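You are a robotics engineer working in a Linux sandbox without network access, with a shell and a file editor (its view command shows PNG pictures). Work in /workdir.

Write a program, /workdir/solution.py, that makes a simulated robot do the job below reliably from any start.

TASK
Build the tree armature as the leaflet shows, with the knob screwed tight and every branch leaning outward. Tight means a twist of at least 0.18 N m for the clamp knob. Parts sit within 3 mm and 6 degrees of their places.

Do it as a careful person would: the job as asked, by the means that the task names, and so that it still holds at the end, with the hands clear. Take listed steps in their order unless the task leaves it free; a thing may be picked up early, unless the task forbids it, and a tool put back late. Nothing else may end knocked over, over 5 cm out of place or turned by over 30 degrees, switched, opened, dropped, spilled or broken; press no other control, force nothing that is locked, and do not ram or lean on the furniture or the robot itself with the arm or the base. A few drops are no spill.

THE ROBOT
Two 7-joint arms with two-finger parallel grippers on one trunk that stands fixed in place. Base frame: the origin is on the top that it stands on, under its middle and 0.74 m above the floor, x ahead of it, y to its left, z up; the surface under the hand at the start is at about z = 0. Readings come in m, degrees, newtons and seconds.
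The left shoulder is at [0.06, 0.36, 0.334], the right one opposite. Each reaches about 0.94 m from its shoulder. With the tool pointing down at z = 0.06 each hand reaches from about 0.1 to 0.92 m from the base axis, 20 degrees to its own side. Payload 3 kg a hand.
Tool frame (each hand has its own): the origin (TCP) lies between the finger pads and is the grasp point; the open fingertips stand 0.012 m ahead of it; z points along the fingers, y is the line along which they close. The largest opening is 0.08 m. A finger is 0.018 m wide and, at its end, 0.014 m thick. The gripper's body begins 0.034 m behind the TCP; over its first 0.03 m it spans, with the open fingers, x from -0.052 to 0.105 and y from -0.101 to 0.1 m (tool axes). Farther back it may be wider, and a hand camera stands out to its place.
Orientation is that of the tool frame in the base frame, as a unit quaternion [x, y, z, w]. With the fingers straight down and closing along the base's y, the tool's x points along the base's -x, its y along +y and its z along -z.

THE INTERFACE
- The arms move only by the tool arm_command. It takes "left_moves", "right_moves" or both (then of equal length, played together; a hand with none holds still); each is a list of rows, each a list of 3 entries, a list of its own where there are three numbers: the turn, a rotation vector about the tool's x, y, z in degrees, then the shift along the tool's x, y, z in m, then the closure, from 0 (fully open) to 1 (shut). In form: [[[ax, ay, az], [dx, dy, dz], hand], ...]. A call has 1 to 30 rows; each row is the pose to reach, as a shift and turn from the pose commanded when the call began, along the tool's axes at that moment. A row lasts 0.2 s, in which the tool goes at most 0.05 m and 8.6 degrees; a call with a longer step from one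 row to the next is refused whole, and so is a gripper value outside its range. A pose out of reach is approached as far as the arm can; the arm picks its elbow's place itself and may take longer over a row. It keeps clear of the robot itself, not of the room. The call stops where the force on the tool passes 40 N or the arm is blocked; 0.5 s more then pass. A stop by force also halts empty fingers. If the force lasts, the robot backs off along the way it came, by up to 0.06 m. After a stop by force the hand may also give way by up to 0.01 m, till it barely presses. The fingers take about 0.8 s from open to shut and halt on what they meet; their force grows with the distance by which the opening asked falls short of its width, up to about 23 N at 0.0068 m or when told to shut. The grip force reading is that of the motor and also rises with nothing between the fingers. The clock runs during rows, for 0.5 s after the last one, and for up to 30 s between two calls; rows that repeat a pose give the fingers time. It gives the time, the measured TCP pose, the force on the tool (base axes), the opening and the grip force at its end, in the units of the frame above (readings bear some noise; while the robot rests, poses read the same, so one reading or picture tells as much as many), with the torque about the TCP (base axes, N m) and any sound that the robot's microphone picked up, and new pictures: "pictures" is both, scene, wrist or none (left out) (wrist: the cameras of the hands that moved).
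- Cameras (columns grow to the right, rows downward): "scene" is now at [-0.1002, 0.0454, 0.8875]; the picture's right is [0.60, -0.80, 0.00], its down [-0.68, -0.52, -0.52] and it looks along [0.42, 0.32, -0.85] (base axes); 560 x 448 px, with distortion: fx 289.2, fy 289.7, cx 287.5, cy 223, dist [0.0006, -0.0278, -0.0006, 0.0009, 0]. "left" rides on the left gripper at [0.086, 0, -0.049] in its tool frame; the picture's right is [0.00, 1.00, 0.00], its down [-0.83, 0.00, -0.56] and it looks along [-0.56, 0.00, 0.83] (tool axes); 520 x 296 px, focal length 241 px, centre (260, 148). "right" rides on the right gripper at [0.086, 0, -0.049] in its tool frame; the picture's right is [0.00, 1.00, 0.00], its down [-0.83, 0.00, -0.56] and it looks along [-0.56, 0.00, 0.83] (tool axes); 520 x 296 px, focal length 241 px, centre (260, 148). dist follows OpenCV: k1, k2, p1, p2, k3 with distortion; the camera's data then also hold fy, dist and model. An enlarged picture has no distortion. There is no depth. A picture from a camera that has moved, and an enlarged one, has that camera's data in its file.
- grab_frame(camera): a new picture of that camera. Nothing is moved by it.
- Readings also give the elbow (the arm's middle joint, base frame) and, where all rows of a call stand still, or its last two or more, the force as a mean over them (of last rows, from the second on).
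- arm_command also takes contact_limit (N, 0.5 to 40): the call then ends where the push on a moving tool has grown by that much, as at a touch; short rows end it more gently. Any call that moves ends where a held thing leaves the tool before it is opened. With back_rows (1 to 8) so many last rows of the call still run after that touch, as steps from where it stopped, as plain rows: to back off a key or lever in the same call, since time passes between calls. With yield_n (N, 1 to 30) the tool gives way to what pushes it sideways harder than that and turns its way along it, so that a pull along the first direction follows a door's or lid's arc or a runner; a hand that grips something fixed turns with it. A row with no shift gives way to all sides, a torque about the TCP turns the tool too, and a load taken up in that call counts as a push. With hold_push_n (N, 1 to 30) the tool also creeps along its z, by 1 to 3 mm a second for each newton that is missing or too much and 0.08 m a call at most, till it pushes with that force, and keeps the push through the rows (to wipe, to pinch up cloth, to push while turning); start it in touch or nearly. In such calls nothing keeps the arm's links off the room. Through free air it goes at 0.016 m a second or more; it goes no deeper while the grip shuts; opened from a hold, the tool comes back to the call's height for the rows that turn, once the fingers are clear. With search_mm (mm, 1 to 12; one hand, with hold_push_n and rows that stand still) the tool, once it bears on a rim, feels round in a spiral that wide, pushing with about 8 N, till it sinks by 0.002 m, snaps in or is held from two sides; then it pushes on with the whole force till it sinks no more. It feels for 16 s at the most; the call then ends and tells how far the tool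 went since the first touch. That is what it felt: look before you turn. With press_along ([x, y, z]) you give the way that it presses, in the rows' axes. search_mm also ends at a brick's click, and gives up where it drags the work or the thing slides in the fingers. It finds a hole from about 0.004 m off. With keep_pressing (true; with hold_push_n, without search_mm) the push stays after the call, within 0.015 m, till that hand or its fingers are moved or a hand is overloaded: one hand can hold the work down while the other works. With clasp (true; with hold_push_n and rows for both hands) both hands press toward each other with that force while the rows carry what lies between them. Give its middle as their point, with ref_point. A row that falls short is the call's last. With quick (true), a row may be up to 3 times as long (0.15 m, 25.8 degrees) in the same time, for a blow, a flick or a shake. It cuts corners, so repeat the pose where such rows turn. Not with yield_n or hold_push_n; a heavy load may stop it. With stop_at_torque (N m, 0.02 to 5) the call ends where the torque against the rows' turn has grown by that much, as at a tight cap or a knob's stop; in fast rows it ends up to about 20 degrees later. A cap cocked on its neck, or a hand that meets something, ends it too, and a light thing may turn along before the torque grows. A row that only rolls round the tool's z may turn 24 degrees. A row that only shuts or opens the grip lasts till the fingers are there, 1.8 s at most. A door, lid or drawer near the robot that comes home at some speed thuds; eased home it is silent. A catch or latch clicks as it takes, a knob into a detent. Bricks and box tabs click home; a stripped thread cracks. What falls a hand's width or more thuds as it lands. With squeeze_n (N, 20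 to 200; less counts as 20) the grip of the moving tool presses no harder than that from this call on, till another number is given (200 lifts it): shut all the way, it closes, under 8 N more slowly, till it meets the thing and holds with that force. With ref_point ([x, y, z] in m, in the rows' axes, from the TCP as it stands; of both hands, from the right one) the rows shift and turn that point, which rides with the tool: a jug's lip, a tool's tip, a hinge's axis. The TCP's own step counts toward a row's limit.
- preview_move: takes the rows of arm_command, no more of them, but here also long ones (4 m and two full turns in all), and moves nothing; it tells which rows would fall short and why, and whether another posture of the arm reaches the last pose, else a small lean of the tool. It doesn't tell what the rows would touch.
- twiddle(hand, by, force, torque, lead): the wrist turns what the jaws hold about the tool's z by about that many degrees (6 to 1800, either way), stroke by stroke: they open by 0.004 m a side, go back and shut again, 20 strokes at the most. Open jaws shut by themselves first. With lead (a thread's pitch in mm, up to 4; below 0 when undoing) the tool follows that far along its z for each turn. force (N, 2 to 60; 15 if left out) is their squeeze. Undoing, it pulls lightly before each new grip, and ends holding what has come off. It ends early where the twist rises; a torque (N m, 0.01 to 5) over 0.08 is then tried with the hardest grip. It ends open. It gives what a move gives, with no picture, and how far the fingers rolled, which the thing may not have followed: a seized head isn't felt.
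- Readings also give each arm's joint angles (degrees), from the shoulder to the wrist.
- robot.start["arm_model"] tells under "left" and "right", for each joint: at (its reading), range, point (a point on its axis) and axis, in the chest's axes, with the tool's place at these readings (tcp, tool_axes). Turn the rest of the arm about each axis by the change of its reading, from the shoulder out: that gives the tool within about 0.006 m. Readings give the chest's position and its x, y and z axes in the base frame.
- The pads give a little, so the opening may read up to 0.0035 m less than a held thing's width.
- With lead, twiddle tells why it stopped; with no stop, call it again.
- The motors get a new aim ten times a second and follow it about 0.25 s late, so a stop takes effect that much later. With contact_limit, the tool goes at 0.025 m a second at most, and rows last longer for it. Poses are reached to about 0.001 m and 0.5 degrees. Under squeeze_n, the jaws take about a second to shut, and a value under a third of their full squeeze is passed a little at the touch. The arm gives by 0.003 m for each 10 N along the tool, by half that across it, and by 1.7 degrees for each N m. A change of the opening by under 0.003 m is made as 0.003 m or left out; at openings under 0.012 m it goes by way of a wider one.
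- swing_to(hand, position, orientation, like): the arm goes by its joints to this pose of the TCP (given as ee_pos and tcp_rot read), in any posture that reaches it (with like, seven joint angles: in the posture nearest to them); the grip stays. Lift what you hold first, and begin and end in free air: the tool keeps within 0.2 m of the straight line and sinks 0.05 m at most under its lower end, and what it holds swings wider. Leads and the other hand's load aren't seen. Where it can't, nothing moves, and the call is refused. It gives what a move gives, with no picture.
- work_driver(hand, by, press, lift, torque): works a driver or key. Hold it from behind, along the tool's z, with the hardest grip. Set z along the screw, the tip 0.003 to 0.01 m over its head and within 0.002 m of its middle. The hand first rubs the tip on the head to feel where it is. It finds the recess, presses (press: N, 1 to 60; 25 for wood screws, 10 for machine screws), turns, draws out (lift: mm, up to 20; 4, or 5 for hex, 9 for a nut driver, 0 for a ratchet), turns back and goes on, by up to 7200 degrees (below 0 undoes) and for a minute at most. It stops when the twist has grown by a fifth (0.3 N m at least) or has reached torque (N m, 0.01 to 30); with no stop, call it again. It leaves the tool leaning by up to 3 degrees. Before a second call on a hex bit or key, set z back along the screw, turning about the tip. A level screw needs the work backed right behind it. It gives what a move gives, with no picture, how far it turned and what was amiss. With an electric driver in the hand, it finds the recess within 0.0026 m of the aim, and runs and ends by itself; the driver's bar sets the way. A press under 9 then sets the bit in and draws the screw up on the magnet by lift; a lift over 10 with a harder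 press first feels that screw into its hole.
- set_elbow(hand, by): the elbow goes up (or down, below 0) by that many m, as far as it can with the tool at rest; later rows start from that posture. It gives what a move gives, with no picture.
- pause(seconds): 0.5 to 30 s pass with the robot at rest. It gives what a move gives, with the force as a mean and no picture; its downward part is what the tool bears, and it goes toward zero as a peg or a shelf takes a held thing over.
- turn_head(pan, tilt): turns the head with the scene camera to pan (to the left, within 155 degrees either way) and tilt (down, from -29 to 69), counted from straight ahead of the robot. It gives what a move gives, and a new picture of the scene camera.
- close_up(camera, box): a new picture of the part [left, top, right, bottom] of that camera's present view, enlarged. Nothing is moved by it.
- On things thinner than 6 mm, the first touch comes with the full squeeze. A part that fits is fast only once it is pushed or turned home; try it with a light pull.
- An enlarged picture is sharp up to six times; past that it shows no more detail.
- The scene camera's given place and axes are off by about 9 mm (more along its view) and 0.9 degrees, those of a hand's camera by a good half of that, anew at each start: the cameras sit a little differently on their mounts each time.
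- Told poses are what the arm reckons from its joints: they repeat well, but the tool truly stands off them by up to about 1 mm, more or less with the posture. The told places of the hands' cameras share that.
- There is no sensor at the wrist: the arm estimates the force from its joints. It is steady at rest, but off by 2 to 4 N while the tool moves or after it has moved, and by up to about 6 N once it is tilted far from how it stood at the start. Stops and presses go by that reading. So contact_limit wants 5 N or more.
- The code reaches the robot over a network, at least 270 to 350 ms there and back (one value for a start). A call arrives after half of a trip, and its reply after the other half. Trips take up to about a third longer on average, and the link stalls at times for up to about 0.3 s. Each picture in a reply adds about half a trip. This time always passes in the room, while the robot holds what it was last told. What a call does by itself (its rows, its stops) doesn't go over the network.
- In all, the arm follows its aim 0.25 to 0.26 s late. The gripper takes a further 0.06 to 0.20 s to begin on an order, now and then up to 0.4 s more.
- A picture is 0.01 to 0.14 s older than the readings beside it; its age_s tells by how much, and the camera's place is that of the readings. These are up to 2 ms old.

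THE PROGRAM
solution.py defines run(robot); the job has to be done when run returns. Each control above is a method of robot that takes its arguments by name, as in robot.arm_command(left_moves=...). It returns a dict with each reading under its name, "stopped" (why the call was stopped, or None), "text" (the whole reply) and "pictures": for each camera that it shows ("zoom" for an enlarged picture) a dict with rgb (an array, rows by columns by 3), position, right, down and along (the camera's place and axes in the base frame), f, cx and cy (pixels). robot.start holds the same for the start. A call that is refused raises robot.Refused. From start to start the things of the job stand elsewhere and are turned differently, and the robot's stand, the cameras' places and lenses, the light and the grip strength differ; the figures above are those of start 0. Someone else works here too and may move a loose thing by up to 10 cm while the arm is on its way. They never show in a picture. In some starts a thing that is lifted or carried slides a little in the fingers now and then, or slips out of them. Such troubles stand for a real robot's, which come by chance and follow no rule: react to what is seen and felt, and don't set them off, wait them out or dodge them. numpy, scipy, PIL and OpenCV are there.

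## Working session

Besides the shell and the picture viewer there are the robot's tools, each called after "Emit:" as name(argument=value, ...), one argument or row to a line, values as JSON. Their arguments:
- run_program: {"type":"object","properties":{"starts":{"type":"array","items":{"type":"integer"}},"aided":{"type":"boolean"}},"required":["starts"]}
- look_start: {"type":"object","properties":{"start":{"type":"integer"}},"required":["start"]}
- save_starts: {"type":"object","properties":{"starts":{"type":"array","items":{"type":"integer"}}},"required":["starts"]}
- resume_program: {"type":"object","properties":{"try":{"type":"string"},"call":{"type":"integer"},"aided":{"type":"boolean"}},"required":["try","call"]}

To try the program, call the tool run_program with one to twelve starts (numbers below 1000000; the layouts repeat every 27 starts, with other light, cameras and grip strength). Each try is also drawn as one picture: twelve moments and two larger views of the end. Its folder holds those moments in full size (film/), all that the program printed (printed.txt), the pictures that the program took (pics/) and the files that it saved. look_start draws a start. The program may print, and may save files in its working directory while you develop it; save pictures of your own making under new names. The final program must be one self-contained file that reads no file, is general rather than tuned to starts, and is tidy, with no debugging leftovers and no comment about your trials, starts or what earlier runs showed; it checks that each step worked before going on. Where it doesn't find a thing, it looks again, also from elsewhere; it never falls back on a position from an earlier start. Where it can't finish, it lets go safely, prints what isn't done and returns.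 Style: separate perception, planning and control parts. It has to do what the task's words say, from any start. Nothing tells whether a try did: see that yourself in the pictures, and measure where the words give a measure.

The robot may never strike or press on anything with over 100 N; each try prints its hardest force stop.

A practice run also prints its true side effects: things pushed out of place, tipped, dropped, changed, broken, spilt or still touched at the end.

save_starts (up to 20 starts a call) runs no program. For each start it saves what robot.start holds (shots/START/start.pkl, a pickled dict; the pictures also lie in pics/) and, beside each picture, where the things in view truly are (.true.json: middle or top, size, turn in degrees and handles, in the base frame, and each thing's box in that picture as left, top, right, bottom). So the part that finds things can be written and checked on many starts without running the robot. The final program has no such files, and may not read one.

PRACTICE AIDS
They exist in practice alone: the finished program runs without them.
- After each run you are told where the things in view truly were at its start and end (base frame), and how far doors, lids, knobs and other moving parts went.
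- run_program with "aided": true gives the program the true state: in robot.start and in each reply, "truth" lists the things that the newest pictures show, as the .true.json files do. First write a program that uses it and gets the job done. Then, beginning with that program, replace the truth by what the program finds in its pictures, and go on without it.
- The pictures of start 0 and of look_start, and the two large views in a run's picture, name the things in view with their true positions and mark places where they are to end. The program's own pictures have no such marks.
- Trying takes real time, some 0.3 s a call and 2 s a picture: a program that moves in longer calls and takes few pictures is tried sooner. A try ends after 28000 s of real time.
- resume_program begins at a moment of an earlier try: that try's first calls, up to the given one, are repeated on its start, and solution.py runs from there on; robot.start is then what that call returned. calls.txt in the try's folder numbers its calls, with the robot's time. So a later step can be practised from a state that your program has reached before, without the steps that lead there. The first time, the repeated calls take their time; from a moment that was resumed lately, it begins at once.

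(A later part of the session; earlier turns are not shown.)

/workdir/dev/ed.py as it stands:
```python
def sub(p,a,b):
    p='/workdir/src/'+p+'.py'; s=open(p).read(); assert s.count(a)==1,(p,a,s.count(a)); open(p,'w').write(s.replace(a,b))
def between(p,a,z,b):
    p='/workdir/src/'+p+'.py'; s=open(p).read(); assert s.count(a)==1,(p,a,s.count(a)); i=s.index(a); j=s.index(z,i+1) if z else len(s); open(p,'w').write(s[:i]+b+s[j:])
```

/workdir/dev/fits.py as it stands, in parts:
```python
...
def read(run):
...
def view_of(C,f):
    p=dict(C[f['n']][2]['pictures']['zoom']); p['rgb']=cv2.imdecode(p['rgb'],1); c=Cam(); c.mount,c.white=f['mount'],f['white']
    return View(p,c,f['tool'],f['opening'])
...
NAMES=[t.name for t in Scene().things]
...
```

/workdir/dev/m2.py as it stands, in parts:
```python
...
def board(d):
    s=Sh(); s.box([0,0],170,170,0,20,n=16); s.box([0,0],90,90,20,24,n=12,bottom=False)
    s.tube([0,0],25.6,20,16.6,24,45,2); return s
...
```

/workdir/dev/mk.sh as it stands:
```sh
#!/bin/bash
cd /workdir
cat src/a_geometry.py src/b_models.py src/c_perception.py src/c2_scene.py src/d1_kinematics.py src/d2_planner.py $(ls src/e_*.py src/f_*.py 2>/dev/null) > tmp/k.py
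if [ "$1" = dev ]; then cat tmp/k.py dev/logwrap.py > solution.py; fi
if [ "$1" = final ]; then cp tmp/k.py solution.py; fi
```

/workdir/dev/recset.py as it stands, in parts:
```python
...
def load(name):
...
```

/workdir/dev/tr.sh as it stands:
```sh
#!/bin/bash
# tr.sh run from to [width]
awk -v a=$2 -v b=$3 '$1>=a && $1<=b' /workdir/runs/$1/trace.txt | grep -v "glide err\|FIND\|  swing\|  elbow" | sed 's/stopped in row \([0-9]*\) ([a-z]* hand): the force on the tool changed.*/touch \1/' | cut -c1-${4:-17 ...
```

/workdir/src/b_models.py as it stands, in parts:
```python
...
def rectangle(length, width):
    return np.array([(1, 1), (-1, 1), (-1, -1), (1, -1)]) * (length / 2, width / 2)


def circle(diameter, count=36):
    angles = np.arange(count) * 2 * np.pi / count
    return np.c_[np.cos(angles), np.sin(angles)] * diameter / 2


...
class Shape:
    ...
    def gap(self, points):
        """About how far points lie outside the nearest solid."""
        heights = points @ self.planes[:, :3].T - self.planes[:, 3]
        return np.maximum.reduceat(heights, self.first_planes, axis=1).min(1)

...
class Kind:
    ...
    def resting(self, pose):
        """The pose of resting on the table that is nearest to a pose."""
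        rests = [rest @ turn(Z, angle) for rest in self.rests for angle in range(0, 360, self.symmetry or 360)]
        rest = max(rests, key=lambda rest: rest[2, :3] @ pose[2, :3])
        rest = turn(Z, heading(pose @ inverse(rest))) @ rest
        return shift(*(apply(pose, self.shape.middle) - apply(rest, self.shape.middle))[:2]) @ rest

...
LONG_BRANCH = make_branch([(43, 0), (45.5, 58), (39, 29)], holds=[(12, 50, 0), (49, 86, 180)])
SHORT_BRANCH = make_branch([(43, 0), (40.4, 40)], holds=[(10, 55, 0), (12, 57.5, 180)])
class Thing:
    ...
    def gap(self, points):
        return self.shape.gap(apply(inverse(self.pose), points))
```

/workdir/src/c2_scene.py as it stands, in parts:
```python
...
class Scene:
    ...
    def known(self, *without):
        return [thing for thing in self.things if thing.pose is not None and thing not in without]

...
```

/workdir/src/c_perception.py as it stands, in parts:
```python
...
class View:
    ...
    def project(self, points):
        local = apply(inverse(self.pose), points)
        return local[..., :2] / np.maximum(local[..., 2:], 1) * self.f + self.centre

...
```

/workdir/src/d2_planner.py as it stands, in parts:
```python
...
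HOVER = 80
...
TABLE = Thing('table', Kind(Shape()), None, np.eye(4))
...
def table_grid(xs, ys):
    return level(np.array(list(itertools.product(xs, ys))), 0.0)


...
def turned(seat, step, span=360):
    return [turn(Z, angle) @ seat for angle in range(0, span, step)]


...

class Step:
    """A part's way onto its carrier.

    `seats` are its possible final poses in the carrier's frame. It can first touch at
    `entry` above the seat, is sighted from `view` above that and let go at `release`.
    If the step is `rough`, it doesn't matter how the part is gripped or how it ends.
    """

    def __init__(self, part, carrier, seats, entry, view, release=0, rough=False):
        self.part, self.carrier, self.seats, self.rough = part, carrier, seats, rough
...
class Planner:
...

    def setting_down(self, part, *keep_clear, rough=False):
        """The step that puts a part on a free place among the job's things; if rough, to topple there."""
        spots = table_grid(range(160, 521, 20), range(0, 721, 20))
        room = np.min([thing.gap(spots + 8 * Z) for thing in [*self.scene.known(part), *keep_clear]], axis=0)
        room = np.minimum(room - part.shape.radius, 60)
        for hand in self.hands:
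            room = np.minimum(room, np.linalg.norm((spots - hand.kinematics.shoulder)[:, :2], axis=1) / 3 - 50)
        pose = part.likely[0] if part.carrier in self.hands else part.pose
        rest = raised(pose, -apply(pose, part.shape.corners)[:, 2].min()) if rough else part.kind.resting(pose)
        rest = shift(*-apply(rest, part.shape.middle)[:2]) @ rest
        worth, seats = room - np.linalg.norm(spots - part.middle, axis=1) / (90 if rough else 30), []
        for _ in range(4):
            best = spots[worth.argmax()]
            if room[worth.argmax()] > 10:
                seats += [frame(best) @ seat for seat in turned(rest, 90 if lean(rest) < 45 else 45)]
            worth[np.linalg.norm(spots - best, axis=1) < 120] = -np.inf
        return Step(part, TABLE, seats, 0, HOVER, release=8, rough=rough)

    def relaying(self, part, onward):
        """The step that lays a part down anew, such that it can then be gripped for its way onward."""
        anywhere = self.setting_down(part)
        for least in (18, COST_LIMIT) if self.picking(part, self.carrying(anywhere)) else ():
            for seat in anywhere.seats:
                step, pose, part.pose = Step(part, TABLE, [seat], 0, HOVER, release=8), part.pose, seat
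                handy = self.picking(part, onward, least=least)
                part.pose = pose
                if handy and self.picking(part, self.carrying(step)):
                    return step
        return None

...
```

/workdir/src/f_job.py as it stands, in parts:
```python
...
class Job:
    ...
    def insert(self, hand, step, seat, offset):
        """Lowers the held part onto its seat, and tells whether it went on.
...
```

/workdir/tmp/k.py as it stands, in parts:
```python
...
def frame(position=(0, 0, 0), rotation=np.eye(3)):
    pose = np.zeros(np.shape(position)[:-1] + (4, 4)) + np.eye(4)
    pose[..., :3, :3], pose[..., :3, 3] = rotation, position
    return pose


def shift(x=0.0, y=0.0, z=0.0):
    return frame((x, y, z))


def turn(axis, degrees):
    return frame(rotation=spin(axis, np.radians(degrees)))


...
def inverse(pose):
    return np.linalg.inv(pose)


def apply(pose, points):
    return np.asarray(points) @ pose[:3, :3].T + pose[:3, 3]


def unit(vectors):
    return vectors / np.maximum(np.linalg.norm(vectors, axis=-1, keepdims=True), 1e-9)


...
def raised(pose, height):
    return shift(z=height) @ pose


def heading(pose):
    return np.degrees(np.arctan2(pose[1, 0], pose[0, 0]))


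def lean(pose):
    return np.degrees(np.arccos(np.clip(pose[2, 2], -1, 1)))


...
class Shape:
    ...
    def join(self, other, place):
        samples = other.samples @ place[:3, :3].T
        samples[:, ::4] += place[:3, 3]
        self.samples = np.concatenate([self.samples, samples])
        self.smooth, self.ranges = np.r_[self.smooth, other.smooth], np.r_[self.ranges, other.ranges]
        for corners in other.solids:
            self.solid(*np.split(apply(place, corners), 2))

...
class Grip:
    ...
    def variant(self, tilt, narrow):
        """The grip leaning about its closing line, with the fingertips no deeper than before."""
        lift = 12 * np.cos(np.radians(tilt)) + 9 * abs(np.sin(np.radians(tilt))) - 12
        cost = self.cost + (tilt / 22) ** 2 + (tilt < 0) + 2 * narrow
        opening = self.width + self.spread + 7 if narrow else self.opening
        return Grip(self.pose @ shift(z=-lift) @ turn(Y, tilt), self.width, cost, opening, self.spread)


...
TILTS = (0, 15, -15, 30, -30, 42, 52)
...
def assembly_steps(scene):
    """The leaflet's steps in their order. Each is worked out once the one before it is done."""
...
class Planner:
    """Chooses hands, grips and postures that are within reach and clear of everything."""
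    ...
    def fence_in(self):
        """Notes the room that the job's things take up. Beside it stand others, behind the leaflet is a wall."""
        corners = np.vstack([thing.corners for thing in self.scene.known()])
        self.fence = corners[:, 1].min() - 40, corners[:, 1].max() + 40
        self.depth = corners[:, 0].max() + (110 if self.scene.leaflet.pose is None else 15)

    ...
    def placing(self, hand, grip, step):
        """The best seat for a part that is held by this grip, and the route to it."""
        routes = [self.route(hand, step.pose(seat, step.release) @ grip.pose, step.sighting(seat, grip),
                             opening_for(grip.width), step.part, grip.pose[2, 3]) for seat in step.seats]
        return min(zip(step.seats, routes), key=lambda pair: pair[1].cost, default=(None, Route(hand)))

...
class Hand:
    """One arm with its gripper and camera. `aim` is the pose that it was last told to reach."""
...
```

```bash
cd /workdir/dev; ./mk.sh; cat recset.py; cat t_lie.py; ./tr.sh 022_start81 625 800 150 | grep "RECOVER\|REACH\|SET DOWN\|NOWAY\|verified" | cut -c1-130
```

```text
from fits import *
import pickle
def build(runs):
    for run in runs:
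        name=os.path.basename(run); C,F=read(name); groups={}
        for f in F:
            if f['n']==-1: groups[f['views'][0][0],f['thing']]=f
        for (n0,ti),f in groups.items():
            nm=NAMES[ti]; pics={v[0]:C[v[0]][2]['pictures']['zoom'] for v in f['views']}
            close=[g for g in F if g['n']>f['recover'] and g['thing']==ti and not g['held']][:1]
            if close and close[0]['n']<f['recover']+16: g=close[0]; f['close']=(g['n'],g['mount'],g['white'],g['tool'],g['opening']); pics[g['n']]=C[g['n']][2]['pictures']['zoom']
            T=[t for v in f['views'] for t in C[v[0]][2].get('truth') or [] if all(w in t['name'] for w in nm.split())]
            T=list({str(t):t for t in T}.values())
            pickle.dump((f,pics,T),open(f'/workdir/tmp/rec/{name}_{n0}.pkl','wb'))
def load(name):
    f,pics,T=pickle.load(open(f'/workdir/tmp/rec/{name}.pkl','rb'))
    mk=lambda v:view_of({v[0]:(0,0,{'pictures':{'zoom':pics[v[0]]}})},dict(n=v[0],mount=v[1],white=v[2],tool=v[3],opening=v[4]))
    sc=Scene()
    for t,p in zip(sc.things,f['poses']): t.carrier=None; t.local=p
    part=sc.things[f['thing']]; part.likely,part.missed_at=f['likely'],f['missed']
    key=lambda x:1000*np.array(x.get('centre',x.get('middle')))
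    same=[t for t in sc.known() if t.kind is part.kind]
    T=[t for t in T if all(np.linalg.norm(key(t)-o.middle)>12 for o in same)]
    return sc,part,[mk(v) for v in f['views']],'close' in f and mk(f['close']),(key(T[-1]) if T else np.zeros(3)),T[-1] if T else {}
def names(pat='*'): return sorted(os.path.basename(p)[:-4] for p in glob.glob(f'/workdir/tmp/rec/{pat}.pkl'))
if __name__=='__main__':
    os.makedirs('/workdir/tmp/rec',exist_ok=True); build(sorted(glob.glob('/workdir/runs/'+sys.argv[1]+'_*')))
    for n in names(sys.argv[1]+'*'):
        sc,part,V,close,c,T=load(n); print(n,part.name,len(V),bool(close),c,T.get('tilt'),T.get('foot_top_z'),'from',part.missed_at[0][:3,3].round())
from recset import *
from t_plan import tool
import k,time,pickle
class Lk:
    def __init__(s,st): s.reading=st
for n in sys.argv[1:]:
    sc,part,V,close,c,T=load(n); run=n.rsplit('_',1)[0]
    st=pickle.load(open(f'/workdir/runs/{run}/log.pkl','rb'))[2]
    st['pictures']=pickle.load(open('/workdir/shots/3/start.pkl','rb'))['pictures']
    hands=[Hand(Lk(st),h) for h in ('left','right')]
    t0=time.time(); sc.recover(V[:5],part,0.4)
    if part.pose is None: print(n,'not found'); continue
    pl=Planner(sc,hands); pl.fence_in()
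    steps=[]
    g=assembly_steps(sc)
    for s in g:
        if s.part is part: break
    t1=time.time(); r=pl.picking(part,pl.carrying(s)); t2=time.time()
    print(n,part.name,part.middle,c,'lean %.0f'%lean(part.pose),'rec %.0fs pick %.0fs'%(t1-t0,t2-t1),r and '%s tilt %.0f cost %.1f + %.1f + %.1f'%(r.hand.side,180-lean(r.goal),r.grip.cost,r.cost,pl.placing(r.hand,r.grip,s)[1].cost),flush=True)
    if r is None:
        r=pl.picking(part); print('  any pick',r and (r.hand.side,r.cost,r.grip.cost,180-lean(r.goal)))
        x=pl.relaying(part,pl.carrying(s)); print('  relay',x and x.seats[0][:3,3],'%.0fs'%(time.time()-t2),flush=True)
        if not x:
            t2=time.time(); x=pl.freeing(part); r=x and pl.picking(part,pl.carrying(x),rough=True); print('  free',r and (r.hand.side,r.cost,r.grip.cost,180-lean(r.goal),r.goal[:3,3],pl.placing(r.hand,r.grip,x)[0][:3,3]),'%.0fs'%(time.time()-t2))
        if not x: x=pl.clearing(part); print('  clear',x and x.part.name)
640 1596s RECOVER short branch 3 False ['0.80/349 [445. 597.  18.]', '0.80/350 [445. 597.  18.]', '0.80/349 [445. 597.  18.]', '0.
645 1631s RECOVER short branch 4 [445.5 621.4   5.8] lean 91 ['0.77/459 [444. 597.  18.]', '0.77/460 [444. 597.  18.]', '0.77/461 
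651 1675s   verified short branch True [443.5 630.8   4.6] lean 90
657 1695s   verified short branch True [443.4 630.2   4.7] lean 90
659 1712s REACH short branch left tilt 30 yaw -65 cost 4.5 [-26.5  28.1 -10.4 134.   58.3  41.2  26.6]
668 1732s SET DOWN short branch False
683 1756s RECOVER short branch 3 [218.5 616.6  15.2] lean 131 ['0.80/345 [218. 617.  15.]', '0.79/345 [218. 617.  16.]', '0.79/345
689 1794s   verified short branch True [218.  616.9  16.8] lean 129
691 1812s REACH short branch left tilt 15 yaw -110 cost 0.8 [-54.8  14.2  -1.7 163.4  13.4  17.4   0.4]
700 1832s SET DOWN short branch False
715 1855s RECOVER short branch 3 [377.7 379.1  18.1] lean 85 ['0.89/345 [378. 379.  18.]', '0.89/345 [378. 379.  18.]', '0.88/345 
721 1894s   verified short branch True [377.2 379.5  18.4] lean 86
723 1910s REACH short branch left tilt 15 yaw -155 cost 0.3 [ -4.9  16.4   2.3 159.5  15.1  18.8   6.9]
730 1924s SET DOWN short branch False
745 1947s RECOVER short branch 3 [382.2 380.1  16.9] lean 131 ['0.84/345 [382. 380.  17.]', '0.83/345 [381. 379.  17.]', '0.83/345
751 1987s   verified short branch True [382.5 379.9  17.6] lean 129
753 2005s REACH short branch left tilt 15 yaw -156 cost 0.2 [ -3.6  15.4   1.4 159.9  15.3  19.4   6.4]
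762 2024s SET DOWN short branch False
777 2046s RECOVER short branch 3 [378.1 378.5  16.4] lean 88 ['0.85/345 [378. 379.  16.]', '0.82/345 [379. 378.  15.]', '0.82/345 
783 2085s   verified short branch True [378.1 379.   16.9] lean 88
785 2098s REACH short branch left tilt 15 yaw 161 cost 0.3 [ -4.6  15.2  -0.8 160.5 -18.5  18.8  -5.9]
794 2118s SET DOWN short branch False
```

```bash
cd /workdir/dev; python - <<'E'
from ed import *
between('d2_planner','''    def setting_down(self''','''    def relaying(self''','''    def setting_down(self, part, *keep_clear, rough=False):
        """The step that puts a part on a free place among the job's things; if rough, to topple there."""
        spots = table_grid(range(160, 521, 20), range(0, 721, 20))
        room = np.min([thing.gap(spots + 8 * Z) for thing in [*self.scene.known(part), *keep_clear]], axis=0)
        room = np.minimum(room - part.shape.radius, 60)
        for hand in self.hands:
            room = np.minimum(room, np.linalg.norm((spots - hand.kinematics.shoulder)[:, :2], axis=1) / 3 - 50)
        pose = part.likely[0] if part.carrier in self.hands else part.pose
        rest = toppling(part, pose) if rough else part.kind.resting(pose)
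        rest = shift(*-apply(rest, part.shape.middle)[:2]) @ rest
        worth, seats = room - np.linalg.norm(spots - part.middle, axis=1) / (90 if rough else 30), []
        for _ in range(4):
            best = spots[worth.argmax()]
            if room[worth.argmax()] > 10:
                seats += [frame(best) @ seat for seat in turned(rest, 90 if lean(rest) < 45 else 45)]
            worth[np.linalg.norm(spots - best, axis=1) < 120] = -np.inf
        return Step(part, TABLE, seats, 0, HOVER, release=8, rough=rough)

''')
sub('d2_planner','''class Step:
''','''def toppling(part, pose):
    """A pose on the table that is near to a pose. A branch on its back is rolled, so as to fall on its side."""
    if part.kind in (LONG_BRANCH, SHORT_BRANCH) and abs(pose[2, 1]) < 0.4:
        pose = turn(unit(np.cross(pose[:3, 1], Z)), 30) @ pose
    return raised(pose, -apply(pose, part.shape.corners)[:, 2].min())


class Step:
''')
E
./mk.sh; python recset.py 022 2>&1 | cut -c1-130
```

```text
022_start81_1020 short branch 3 True [379. 380.  17.] 90 [0.0, 0.034] from [345. 391.  35.]
022_start81_337 long branch 3 True [438. 753.  16.] 72 [-0.03, 0.063] from [375. 762.  97.]
022_start81_364 long branch 3 True [435. 752.  16.] 71 [-0.033, 0.065] from [381. 756. 102.]
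022_start81_491 short branch 3 False [446. 595.  17.] 90 [0.0, 0.034] from [387. 607.  96.]
022_start81_506 short branch 3 False [446. 595.  17.] 90 [0.0, 0.034] from [387. 607.  96.]
022_start81_521 short branch 4 False [446. 595.  17.] 90 [0.0, 0.034] from [387. 607.  96.]
022_start81_541 short branch 4 False [446. 595.  17.] 90 [0.0, 0.034] from [387. 607.  96.]
022_start81_561 short branch 5 False [446. 595.  17.] 90 [0.0, 0.034] from [387. 607.  96.]
022_start81_586 short branch 4 False [446. 595.  17.] 90 [0.0, 0.034] from [387. 607.  96.]
022_start81_630 short branch 4 True [446. 595.  17.] 90 [0.0, 0.034] from [387. 607.  96.]
022_start81_673 short branch 3 True [217. 614.  17.] 90 [0.0, 0.034] from [267. 670.   5.]
022_start81_705 short branch 3 True [377. 379.  17.] 90 [0.0, 0.034] from [346. 364.  34.]
022_start81_735 short branch 3 True [380. 379.  17.] 90 [0.0, 0.034] from [414. 396.   5.]
022_start81_767 short branch 3 True [378. 379.  17.] 90 [0.0, 0.034] from [345. 393.  34.]
022_start81_799 short branch 3 True [239. 640.  17.] 90 [0.0, 0.034] from [253. 676.   5.]
022_start81_829 short branch 3 True [239. 639.  17.] 90 [0.0, 0.034] from [228. 604.  30.]
022_start81_862 short branch 3 True [379. 380.  17.] 90 [0.0, 0.034] from [416. 368.   5.]
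022_start81_894 short branch 3 True [379. 380.  17.] 90 [0.0, 0.034] from [347. 364.  36.]
022_start81_926 short branch 3 True [379. 379.  17.] 90 [0.0, 0.034] from [416. 369.   5.]
022_start81_956 short branch 3 True [378. 380.  17.] 90 [0.0, 0.034] from [345. 391.  35.]
022_start81_988 short branch 3 True [381. 380.  17.] 90 [0.0, 0.034] from [413. 398.   5.]
022_start82_189 large ring 3 True [179.  75.   8.] 0 [0.0, 0.016] from [178.  75.  80.]
022_start82_265 small ring 3 True [347. 145.   8.] 0 [0.0, 0.016] from [289.  92.  -1.]
022_start82_367 two-way hub 3 True [438.  80.  10.] 0 [0.0, 0.02] from [420.  85. 316.]
022_start82_478 long branch 3 True [434. 665.  18.] 86 [-0.007, 0.042] from [369. 637. 100.]
022_start82_510 long branch 3 True [323.  65.   5.] 90 [0.0, 0.01] from [308. 117.  30.]
022_start82_555 long branch 4 False [427. 333. 147.] 6 [0.092, 0.201] from [420. 298.  98.]
022_start82_575 long branch 4 False [427. 333. 147.] 6 [0.092, 0.201] from [420. 298.  98.]
022_start82_595 long branch 4 True [427. 333. 147.] 6 [0.092, 0.201] from [420. 298.  98.]
022_start82_636 long branch 3 True [402. 400.  26.] 120 [-0.029, 0.08] from [428. 299.  99.]
022_start82_672 long branch 3 True [288.  77.  19.] 136 [-0.041, 0.079] from [226. 103.  23.]
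022_start82_750 long branch 3 True [442. 392.  38.] 133 [-0.021, 0.098] from [426. 298. 102.]
022_start82_782 long branch 3 True [359.  56.  19.] 136 [-0.041, 0.079] from [417.  51.  34.]
022_start82_857 long branch 3 True [395.  81.   5.] 90 [0.0, 0.01] from [400. 220. 102.]
022_start82_86 post 3 True [389. 404.  23.] 104 [-0.009, 0.055] from [468. 426.  55.]
022_start82_975 short branch 3 True [463. 507.  16.] 88 [-0.003, 0.035] from [414. 502.  86.]
022_start83_103 post 3 True [369. 429.  11.] 93 [-0.007, 0.029] from [451. 379.  94.]
022_start83_1055 long branch 3 True [488. 345.  19.] 136 [-0.041, 0.079] from [439. 238. 100.]
022_start83_1091 long branch 3 True [280. 620.  19.] 136 [-0.041, 0.079] from [255. 567.  31.]
022_start83_360 long branch 3 True [496. 614.  16.] 71 [-0.033, 0.065] from [436. 612.  75.]
022_start83_392 long branch 3 True [298. 494.   6.] 58 [-0.049, 0.062] from [260. 459.  30.]
022_start83_450 long branch 3 True [477. 581.  55.] 3 [0.002, 0.108] from [446. 580.  84.]
022_start83_565 long branch 3 True [360. -11.   6.] 58 [-0.049, 0.062] from [360.  31.   0.]
022_start83_688 short branch 3 True [462. 466.  43.] 3 [0.004, 0.082] from [447. 465.  84.]
022_start83_718 short branch 3 True [461. 466.  43.] 3 [0.004, 0.082] from [446. 465. 305.]
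022_start83_769 short branch 3 True [489. 426.  16.] 88 [-0.003, 0.035] from [447. 426.  85.]
022_start83_791 short branch 3 True [489. 426.  16.] 88 [-0.003, 0.035] from [447. 426.  85.]
022_start83_907 short branch 3 True [375.  26.   5.] 70 [-0.024, 0.034] from [353.  50.   4.]
022_start83_943 short branch 3 True [259.  21.   5.] 70 [-0.024, 0.034] from [290.  47.   4.]
022_start83_973 short branch 3 True [258.  18.   5.] 70 [-0.024, 0.034] from [230.  -7.   5.]
022_start84_101 post 3 True [307. 507.  11.] 93 [-0.007, 0.029] from [398. 452.  65.]
022_start84_181 medium ring 3 True [108. -20.   8.] 0 [0.0, 0.016] from [167. -21.   0.]
022_start84_216 medium ring 3 True [108. -20.   8.] 0 [0.0, 0.016] from [167. -21.   0.]
022_start84_259 medium ring 3 False [108. -20.   8.] 0 [0.0, 0.016] from [167. -21.   0.]
022_start84_306 medium ring 3 True [108. -20.   8.] 0 [0.0, 0.016] from [167. -21.   0.]
022_start84_351 medium ring 3 True [108. -20.   8.] 0 [0.0, 0.016] from [167. -21.   0.]
022_start84_392 medium ring 3 True [108. -20.   8.] 0 [0.0, 0.016] from [167. -21.   0.]
022_start84_593 long branch 3 True [447. 689.  16.] 71 [-0.033, 0.065] from [388. 686.  85.]
022_start84_720 short branch 3 True [479. 597.   5.] 90 [0.0, 0.01] from [382. 532.  62.]
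022_start84_758 short branch 3 True [519. 602.   5.] 90 [0.0, 0.01] from [560. 598.   5.]
022_start85_1011 long branch 3 True [381. 319.   5.] 90 [0.0, 0.01] from [430. 289.   5.]
022_start85_1035 long branch 3 True [381. 319.   5.] 90 [0.0, 0.01] from [430. 289.   5.]
022_start85_1063 long branch 3 False [382. 319.   5.] 90 [0.0, 0.01] from [430. 289.   5.]
022_start85_320 long branch 3 True [484. 670.  16.] 71 [-0.033, 0.065] from [426. 681.  61.]
022_start85_352 long branch 3 True [357. 323.   6.] 58 [-0.049, 0.062] from [327. 368.  28.]
022_start85_457 long branch 3 True [259. 620.   6.] 58 [-0.049, 0.062] from [266. 670.   0.]
022_start85_489 long branch 3 True [260. 640.   6.] 58 [-0.049, 0.062] from [308. 674.   4.]
022_start85_519 long branch 3 True [260. 641.   6.] 58 [-0.049, 0.062] from [308. 674.   4.]
022_start85_558 long branch 3 True [259. 639.   6.] 58 [-0.049, 0.062] from [269. 698.   4.]
022_start85_601 long branch 3 True [260. 640.   6.] 58 [-0.049, 0.062] from [307. 675.   4.]
022_start85_634 long branch 3 True [259. 640.   6.] 58 [-0.049, 0.062] from [269. 698.   4.]
022_start85_662 long branch 3 True [263. 632.   5.] 90 [0.0, 0.01] from [266. 697.  81.]
022_start85_725 long branch 3 True [363. 320.   5.] 90 [0.0, 0.01] from [317. 360.   3.]
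022_start85_769 long branch 3 True [358. 311.   5.] 90 [0.0, 0.01] from [297. 321.  81.]
022_start85_906 long branch 3 True [191. 180.   5.] 90 [0.0, 0.01] from [347. 149.  96.]
022_start85_946 long branch 3 True [381. 319.   5.] 90 [0.0, 0.01] from [330. 352.   6.]
022_start85_979 long branch 3 True [381. 319.   5.] 90 [0.0, 0.01] from [317. 534.   5.]
022_start86_254 spacer 3 True [131. 497.  15.] 0 [0.0, 0.03] from [217. 530.   0.]
022_start86_381 long branch 3 True [496. 741.  16.] 71 [-0.033, 0.065] from [439. 754.  66.]
022_start86_414 long branch 3 True [236. 596.   6.] 58 [-0.049, 0.062] from [227. 544.  29.]
022_start86_461 long branch 3 True [402.  79.  18.] 100 [-0.001, 0.037] from [394. 154. 101.]
022_start86_595 short branch 3 True [447. 604.  16.] 88 [-0.003, 0.035] from [394. 609. 305.]
022_start86_634 short branch 3 True [155. 720.   5.] 70 [-0.024, 0.034] from [198. 711.  27.]
022_start87_103 post 3 True [318. 558.  11.] 93 [-0.007, 0.029] from [372. 449.  98.]
022_start87_127 post 3 True [318. 558.  11.] 93 [-0.007, 0.029] from [372. 449.  98.]
022_start87_166 post 4 True [318. 558.  11.] 93 [-0.007, 0.029] from [372. 449.  98.]
022_start87_279 large ring 3 True [168. 114.   8.] 0 [0.0, 0.016] from [179.  27.   1.]
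022_start87_404 large ring 3 True [179.  17.   8.] 0 [0.0, 0.016] from [160.   0.   0.]
022_start87_487 large ring 3 True [322. 143.  31.] 174 [0.019, 0.043] from [384. 136.  49.]
022_start87_580 large ring 3 True [401. 318.  29.] 90 [-0.006, 0.064] from [400. 320.   0.]
022_start87_619 large ring 3 True [401. 318.  29.] 90 [-0.006, 0.064] from [400. 320.   0.]
022_start87_708 large ring 3 True [247. -79.   8.] 180 [0.0, 0.016] from [162.   2. 182.]
022_start88_312 long branch 3 True [524. 621.  16.] 71 [-0.033, 0.065] from [464. 618.  52.]
022_start88_344 long branch 3 True [399.   4.   6.] 58 [-0.049, 0.062] from [397.  58.  28.]
022_start88_462 long branch 3 True [422. 332.  16.] 70 [-0.033, 0.064] from [417. 253. 103.]
022_start88_494 long branch 3 True [377.  -4.   6.] 58 [-0.049, 0.062] from [324. -13.  30.]
022_start88_522 long branch 3 True [377.  -4.   6.] 58 [-0.049, 0.062] from [324. -13.  30.]
022_start88_552 long branch 3 True [381.   1.   6.] 58 [-0.049, 0.062] from [327. -26.   4.]
022_start88_584 long branch 3 True [381.  -1.   6.] 58 [-0.049, 0.062] from [355.  53.   4.]
022_start88_675 short branch 3 True [467. 472.  43.] 3 [0.004, 0.082] from [452. 471. 305.]
022_start88_713 short branch 3 True [300. 625.   5.] 70 [-0.024, 0.034] from [301. 585.   0.]
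022_start88_746 short branch 3 True [381.  39.   5.] 70 [-0.024, 0.034] from [388.  31.  73.]
022_start90_1013 short branch 3 True [448. 503.  16.] 88 [-0.003, 0.035] from [410. 506.  62.]
022_start90_1050 short branch 3 True [399.  56.   5.] 70 [-0.024, 0.034] from [423.  92.  23.]
022_start90_1086 short branch 3 True [401.  61.   5.] 70 [-0.024, 0.034] from [394. 100.   4.]
022_start90_122 post 3 True [260. 520.  11.] 93 [-0.007, 0.029] from [328. 550.  41.]
022_start90_168 post 3 True [240. 639.  11.] 93 [-0.007, 0.029] from [267. 711.  15.]
022_start90_198 post 3 True [240. 639.  11.] 93 [-0.007, 0.029] from [267. 711.  16.]
022_start90_228 post 3 True [241. 639.  11.] 93 [-0.007, 0.029] from [267. 711.  18.]
022_start90_258 post 3 True [240. 640.  11.] 93 [-0.007, 0.029] from [267. 711.  17.]
022_start90_288 post 3 True [239. 640.  11.] 93 [-0.007, 0.029] from [267. 711.  17.]
022_start90_318 post 3 True [239. 639.  11.] 93 [-0.007, 0.029] from [268. 711.  17.]
022_start90_349 post 3 False [241. 640.  11.] 93 [-0.007, 0.029] from [267. 711.  17.]
022_start90_390 post 3 True [288. 643.  11.] 93 [-0.007, 0.029] from [383. 699. 340.]
022_start90_674 long branch 3 True [453. 672.  16.] 71 [-0.033, 0.065] from [389. 671.  70.]
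022_start90_736 long branch 3 True [455.  92.   5.] 90 [0.0, 0.01] from [414. 212. 102.]
022_start90_763 long branch 3 True [452. 135.   5.] 90 [0.0, 0.01] from [509. 117. 310.]
022_start90_84 post 3 True [494. 460.  23.] 104 [-0.009, 0.055] from [397. 422.  83.]
022_start90_925 long branch 3 True [458. 552.  15.] 69 [-0.035, 0.064] from [405. 551.  85.]
022_start90_957 long branch 3 True [238.  62.   6.] 58 [-0.049, 0.062] from [198. 100.  25.]
022_start91_311 long branch 3 True [462. 638.  16.] 71 [-0.033, 0.065] from [407. 644.  96.]
022_start91_421 long branch 3 False [474. 286.   5.] 90 [0.0, 0.01] from [396. 181. 101.]
022_start91_436 long branch 3 False [474. 286.   5.] 90 [0.0, 0.01] from [396. 181. 101.]
022_start91_451 long branch 3 False [474. 286.   5.] 90 [0.0, 0.01] from [396. 181. 101.]
022_start91_466 long branch 3 False [474. 286.   5.] 90 [0.0, 0.01] from [396. 181. 101.]
022_start91_481 long branch 3 False [474. 286.   5.] 90 [0.0, 0.01] from [396. 181. 101.]
022_start91_496 long branch 3 False [474. 286.   5.] 90 [0.0, 0.01] from [396. 181. 101.]
022_start91_511 long branch 3 False [474. 286.   5.] 90 [0.0, 0.01] from [396. 181. 101.]
022_start91_543 short branch 3 False [413. 496.  16.] 88 [-0.003, 0.035] from [378. 495.  61.]
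022_start91_558 short branch 3 True [413. 496.  16.] 88 [-0.003, 0.035] from [378. 495.  61.]
022_start91_629 long branch 4 False [474. 286.   5.] 90 [0.0, 0.01] from [396. 181. 101.]
022_start91_649 long branch 3 False [474. 286.   5.] 90 [0.0, 0.01] from [396. 181. 101.]
022_start91_664 long branch 3 False [474. 286.   5.] 90 [0.0, 0.01] from [396. 181. 101.]
022_start91_679 long branch 3 False [474. 286.   5.] 90 [0.0, 0.01] from [396. 181. 101.]
022_start91_694 long branch 3 False [474. 286.   5.] 90 [0.0, 0.01] from [396. 181. 101.]
022_start91_709 long branch 3 False [474. 286.   5.] 90 [0.0, 0.01] from [396. 181. 101.]
022_start91_724 long branch 3 True [474. 286.   5.] 90 [0.0, 0.01] from [396. 181. 101.]
022_start91_757 long branch 3 True [240. 540.   5.] 90 [0.0, 0.01] from [184. 522.   5.]
022_start93_345 long branch 3 True [442. 759.  16.] 71 [-0.033, 0.065] from [385. 747.  84.]
022_start93_415 long branch 3 True [375.  95.  19.] 136 [-0.041, 0.079] from [381. 199. 104.]
022_start93_556 short branch 3 True [470. 627.  20.] 110 [-0.002, 0.042] from [408. 608.  61.]
022_start93_580 short branch 3 True [470. 627.  20.] 110 [-0.002, 0.042] from [408. 608.  61.]
022_start93_612 short branch 3 True [163. 718.   5.] 90 [0.0, 0.01] from [140. 751.   4.]
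022_start93_76 four-way hub 3 False [364.  76.  10.] 0 [0.0, 0.02] from [386. 170.   0.]
022_start94_116 post 3 True [220. 660.  11.] 93 [-0.007, 0.029] from [292. 642.  42.]
022_start94_415 long branch 3 True [451. 634.  16.] 71 [-0.033, 0.065] from [392. 642.  95.]
022_start94_447 long branch 3 True [381.  25.   6.] 58 [-0.049, 0.062] from [386.  77.  30.]
022_start94_533 long branch 3 False [420. 339.   5.] 90 [0.0, 0.01] from [427. 288. 100.]
022_start94_548 long branch 3 False [420. 339.   5.] 90 [0.0, 0.01] from [427. 288. 100.]
022_start94_563 long branch 3 False [420. 339.   5.] 90 [0.0, 0.01] from [427. 288. 100.]
022_start94_578 long branch 3 False [420. 339.   5.] 90 [0.0, 0.01] from [427. 288. 100.]
022_start94_593 long branch 4 False [420. 339.   5.] 90 [0.0, 0.01] from [427. 288. 100.]
022_start94_613 long branch 3 False [420. 339.   5.] 90 [0.0, 0.01] from [427. 288. 100.]
022_start94_628 long branch 3 False [420. 339.   5.] 90 [0.0, 0.01] from [427. 288. 100.]
022_start94_684 short branch 3 False [500. 398.   5.] 90 [0.0, 0.01] from [399. 489.  82.]
022_start94_699 short branch 3 False [500. 398.   5.] 90 [0.0, 0.01] from [399. 489.  82.]
022_start94_714 short branch 3 False [500. 398.   5.] 90 [0.0, 0.01] from [399. 489.  82.]
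022_start94_729 short branch 3 False [500. 398.   5.] 90 [0.0, 0.01] from [399. 489.  82.]
022_start94_744 short branch 3 False [500. 398.   5.] 90 [0.0, 0.01] from [399. 489.  82.]
022_start94_759 short branch 3 False [500. 398.   5.] 90 [0.0, 0.01] from [399. 489.  82.]
022_start94_798 long branch 4 True [420. 339.   5.] 90 [0.0, 0.01] from [427. 288. 100.]
022_start94_832 long branch 3 False [420. 339.   5.] 90 [0.0, 0.01] from [427. 288. 100.]
022_start94_84 post 3 True [471. 440.  23.] 104 [-0.009, 0.055] from [392. 405.  84.]
022_start94_847 long branch 3 False [420. 339.   5.] 90 [0.0, 0.01] from [427. 288. 100.]
022_start94_862 long branch 4 False [420. 339.   5.] 90 [0.0, 0.01] from [427. 288. 100.]
022_start94_882 long branch 3 True [420. 339.   5.] 90 [0.0, 0.01] from [427. 288. 100.]
022_start94_911 long branch 4 False [420. 339.   5.] 90 [0.0, 0.01] from [427. 288. 100.]
022_start94_931 long branch 4 True [420. 339.   5.] 90 [0.0, 0.01] from [427. 288. 100.]
```

```bash
cd /workdir/dev; cat > t_sock.py <<'E'
"""For a flat-lying branch: best grip + placing cost for each socket direction and lying side."""
from recset import *
import k,time,pickle
class Lk:
    def __init__(s,st): s.reading=st
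n=sys.argv[1]
sc,part,V,close,c,T=load(n); run=n.rsplit('_',1)[0]
st=pickle.load(open(f'/workdir/runs/{run}/log.pkl','rb'))[2]
st['pictures']=pickle.load(open('/workdir/shots/3/start.pkl','rb'))['pictures']
hands=[Hand(Lk(st),h) for h in ('left','right')]
pl=Planner(sc,hands); pl.fence_in(); steps=list(assembly_steps(sc))[8:]
print('board',sc.board.pose[:2,3],'depth %.0f'%pl.depth)
for s in steps: s.part.pose=s.pose(s.seats[0],0)
for s in steps:
    out=[]
    for side in (1,-1):
        best={}
        for g0 in s.part.kind.grips[2:]:
            if side*g0.pose[1,2]<.9 or g0.cost in (5.5,7.5) and 0: continue
            for tilt in TILTS:
                g=g0.variant(tilt,False)
                for h in hands:
                    cst=g.cost+pl.placing(h,g,s)[1].cost
                    if cst<best.get(h.side,(99,))[0]: best[h.side]=(cst,tilt,g0.pose[2,3])
        out.append(' '.join('%s %4.1f t%3d z%3.0f'%(h[0],*best.get(h,(99,0,0))) for h in ('left','right')))
    print(s.part.name[:5],'%4.0f'%heading(s.pose(s.seats[0],0)),' | '.join(out),flush=True)
E
(python t_sock.py 022_start85_519 > /tmp/a.txt 2>&1 &  python t_sock.py 022_start94_548 > /tmp/b.txt 2>&1; wait); cat /tmp/a.txt /tmp/b.txt
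```

```text
board [364.  105.7] depth 729
long   -94 l 12.6 t 52 z 86 r 18.3 t 42 z 58 | l  6.2 t 30 z 86 r  7.8 t 30 z 86
long    86 l  8.0 t 42 z 86 r 99.0 t  0 z  0 | l 99.0 t  0 z  0 r 99.0 t  0 z  0
long    -4 l 11.2 t 30 z 58 r 10.2 t 42 z 86 | l  7.4 t 30 z 86 r 18.6 t 52 z 86
long   176 l 26.4 t 15 z 86 r 99.0 t  0 z  0 | l  7.6 t 15 z 86 r 17.6 t 52 z 86
short   90 l 10.5 t 42 z 61 r 99.0 t  0 z  0 | l 99.0 t  0 z  0 r 99.0 t  0 z  0
short  -90 l 10.8 t 52 z 61 r 25.7 t 52 z 61 | l 99.0 t  0 z  0 r 99.0 t  0 z  0
board [424.2 244.4] depth 738
long    -3 l 99.0 t  0 z  0 r 99.0 t  0 z  0 | l 99.0 t  0 z  0 r 99.0 t  0 z  0
long   177 l 33.5 t 42 z 58 r 99.0 t  0 z  0 | l  7.2 t 30 z 86 r 14.7 t 42 z 86
long    87 l 10.1 t 42 z 86 r 99.0 t  0 z  0 | l 19.7 t 52 z 86 r 99.0 t  0 z  0
long   -93 l 10.8 t 52 z 86 r 32.2 t 30 z 58 | l  7.2 t 42 z 86 r  8.0 t 42 z 86
short   88 l 13.4 t 52 z 61 r 99.0 t  0 z  0 | l 20.5 t 52 z 61 r 99.0 t  0 z  0
short  -92 l 11.0 t 52 z 61 r 99.0 t  0 z  0 | l 10.3 t 52 z 61 r 11.4 t 52 z 61
```

```bash
cd /workdir/runs; for d in 022_start* 021_start*; do awk -v d=$d '/fit  (four|two)-way hub/{h=$7 " " $NF} /fit held/{f=$7} /INSERT (long|short)/{ n=split($0,a,"tilt "); t=a[2]+0; if(t>33){printf "%s %s %s %s tilt %d hub %s held %s ->", d,$1,$4,$6,t,h,f; w=1; if($6=="False"){print ""; w=0}}; h="" ; next} w&&/SOUND/{printf " thud"} w&&/fit  (long|short)/{print " " $6, $NF; w=0} w&&/RECOVER/{print " lost"; w=0}' $d/trace.txt; done 2>/dev/null | sed 's/_start/:/' | cut -c1-110 | head -60
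```

```text
022:82 545 long True tilt 52 hub [-0.5 95.7] held 0.82/113 -> 0.86/87 97.8]
022:82 702 long False tilt 89 hub [ FAILED held 0.78/114 ->
022:82 710 long False tilt 88 hub [ FAILED held 0.78/121 ->
022:82 718 long False tilt 87 hub [ FAILED held 0.85/111 ->
022:82 726 long False tilt 87 hub [ FAILED held 0.88/62 ->
022:82 733 long True tilt 86 hub [ FAILED held 0.75/123 -> thud 0.52/46 FAILED
022:82 817 long True tilt 89 hub [ FAILED held 0.92/114 -> 0.97/36 95.8]
022:82 896 long True tilt 64 hub [ FAILED held 0.94/119 -> 0.94/72 97.1]
022:83 1127 long True tilt 101 hub [-0. FAILED held 0.89/65 -> thud 0.76/40 104.4]
022:84 804 short True tilt 57 hub [-0.1 146.2] held 0.75/47 -> 0.89/76 149.3]
022:86 490 long True tilt 74 hub [-0.1 96.8] held 0.85/75 -> 0.92/114 97.4]
022:86 663 short True tilt 35 hub [-0.1 146.3] held 0.89/53 -> 1.00/34 148.9]
022:88 373 long True tilt 34 hub [ FAILED held 0.92/91 -> 0.81/49 96.9]
022:88 780 short False tilt 35 hub [-0.4 145.2] held 0.86/77 ->
022:88 787 short True tilt 35 hub [-0.2 145.5] held 0.87/46 -> 0.95/38 149.6]
022:90 826 long False tilt 80 hub [-0. 97.6] held 0.93/73 ->
022:90 834 long False tilt 80 hub [-0.1 97.5] held 0.89/54 ->
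022:90 842 long False tilt 80 hub [-0.1 97.6] held 0.91/74 ->
022:90 850 long False tilt 81 hub [-0. 97.5] held 0.92/78 ->
022:90 858 long False tilt 81 hub [ 97.4] held 0.96/76 ->
022:90 866 long False tilt 81 hub [-0.1 97.4] held 0.96/69 ->
022:90 873 long True tilt 82 hub [-0.1 97.7] held 0.97/87 -> 0.95/114 99.7]
022:91 588 short False tilt 61 hub [-0. FAILED held 0.97/32 ->
022:91 595 short True tilt 61 hub [-0. FAILED held 0.97/32 -> 0.92/48 151.5]
022:93 451 long False tilt 85 hub [-0. FAILED held 0.95/64 ->
022:93 459 long False tilt 85 hub [ FAILED held 0.95/64 ->
022:93 467 long False tilt 85 hub [-0. FAILED held 0.91/64 ->
022:93 474 long True tilt 86 hub [ FAILED held 0.97/65 -> 1.00/30 97.8]
022:93 660 short True tilt 56 hub [-0.1 146.6] held 1.00/44 -> 0.91/82 149.5]
021:85 487 long True tilt 77 hub [-0. FAILED held 0.88/87 -> 0.99/126 ]
021:86 517 short True tilt 35 hub [-0. FAILED held 0.95/53 -> 0.97/36 147.3]
021:87 649 short True tilt 57 hub [-0.2 146.8] held 0.76/46 -> 0.88/82 150.3]
```

```bash
cd /workdir/dev; cat fits.py | head -40; grep -n "fit  holder" ../runs/022_start86/trace.txt | tail -3 | cut -c1-120
```

```text
import sys,time,pickle,os; sys.path.insert(0,'/workdir/dev'); sys.path.insert(0,'/workdir/tmp')
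import cv2,glob,numpy as np
import k,draw
from k import *
np.set_printoptions(precision=1,suppress=True,linewidth=200)
def read(run):
    run=sorted(glob.glob(f'/workdir/runs/{run}'))[0]; C=[]; F=[]
    with open(run+'/log.pkl','rb') as f:
        while True:
            try: n,kw,r=pickle.load(f)
            except (EOFError,pickle.UnpicklingError): break
            if n=='fit': F.append(kw)
            else: C.append((n,kw,r))
    return C,F
class Cam: pass
def view_of(C,f):
    p=dict(C[f['n']][2]['pictures']['zoom']); p['rgb']=cv2.imdecode(p['rgb'],1); c=Cam(); c.mount,c.white=f['mount'],f['white']
    return View(p,c,f['tool'],f['opening'])
def setup(f):
    sc=Scene()
    for t,p in zip(sc.things,f['poses']): t.carrier=None; t.local=p
    t=sc.things[f['thing']]; mem=[sc.things[i] for i in f['members']]; shape=Shape()
    for m in mem: shape.join(m.shape,inverse(t.pose)@m.pose)
    return sc,t,shape,sc.known(*mem)
NAMES=[t.name for t in Scene().things]
def show(C,f,pose=None,s=1.3,txt=''):
    v=view_of(C,f); sc,t,shape,others=setup(f); im=draw.base(v,s); draw.dots(im,k,v,shape,f['result'] if pose is None else pose,others,s)
    cv2.putText(im,f"{f['n']} {t.name} {f['support']:.2f} {txt}",(4,16),0,0.55,(255,0,0),2); return im
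def truth_of(C,n,name):
    return [t for t in C[n][2].get('truth') or [] if name.split()[0] in t['name'] and name.split()[-1] in t['name']]
if __name__=='__main__':
    ims=[]
    for a in sys.argv[1:]:
        run,*ns=a.split(':'); C,F=read(run)
        for n in ns:
            n,_,nm=n.partition('/'); ims+=[show(C,f) for f in F if f['n']==int(n) and nm in NAMES[f['thing']]][-1:]
    draw.grid(ims,2)
285:556 1282s   fit  holder 0.95/311 [ 0.2 -0.2 -0.1  0.   0.   0.2] at [409.2 639.6  -0.1] 
300:580 1322s   fit  holder 0.94/283 [-0.2 -0.1  0.2 -0.   0.  -0. ] at [409.1 639.8   0.2] 
347:675 1569s   fit  holder 0.97/200 [ 0.5 -0.3 -0.1 -0.  -0.  -0.1] at [408.7 639.3  -0.1] 
```

```bash
cd /workdir/dev; cat > /tmp/slot.py <<'E'
import sys; sys.path.insert(0,'/workdir/dev')
from fits import *
ims=[]
for run,n in (('022_start86',580),('022_start86',675),('022_start93',None)):
    C,F=read(run); fs=[f for f in F if f['n']>0 and NAMES[f['thing']]=='holder']
    f=[f for f in fs if f['n']==n][0] if n else fs[-1]
    v=view_of(C,f); P=f['result']; s=5
    xs,ys=np.meshgrid(np.arange(-140,140,1/s),np.arange(10,-26,-1/s)); pts=apply(P,np.dstack([xs,ys,np.full(xs.shape,22.)]))
    rgb=cv2.imdecode(C[f['n']][2]['pictures']['zoom']['rgb'],1)
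    im=cv2.remap(rgb,v.project(pts).astype(np.float32),None,cv2.INTER_CUBIC)[...,::-1].copy()
    for i in range(6):
        c=np.array([38*i-120,-8.5]); q=(rectangle(12,12)+c-(-140,10))*(s,-s)
        for p in q: cv2.circle(im,tuple(p.round().astype(int)),1,(0,0,255),-1)
    ims.append(im); print(v.pose[:3,3],apply(inverse(P),v.pose[:3,3]))
cv2.imwrite('/workdir/tmp/m.png',np.vstack(ims))
E
python /tmp/slot.py
```

```text
[332.7 622.2 195.3] [ 32.1 -71.6 195.1]
[340.9 582.3 215.3] [ 69.4 -55.2 215.3]
[374.2 552.6 219.9] [ 71.  -59.8 220.3]
```

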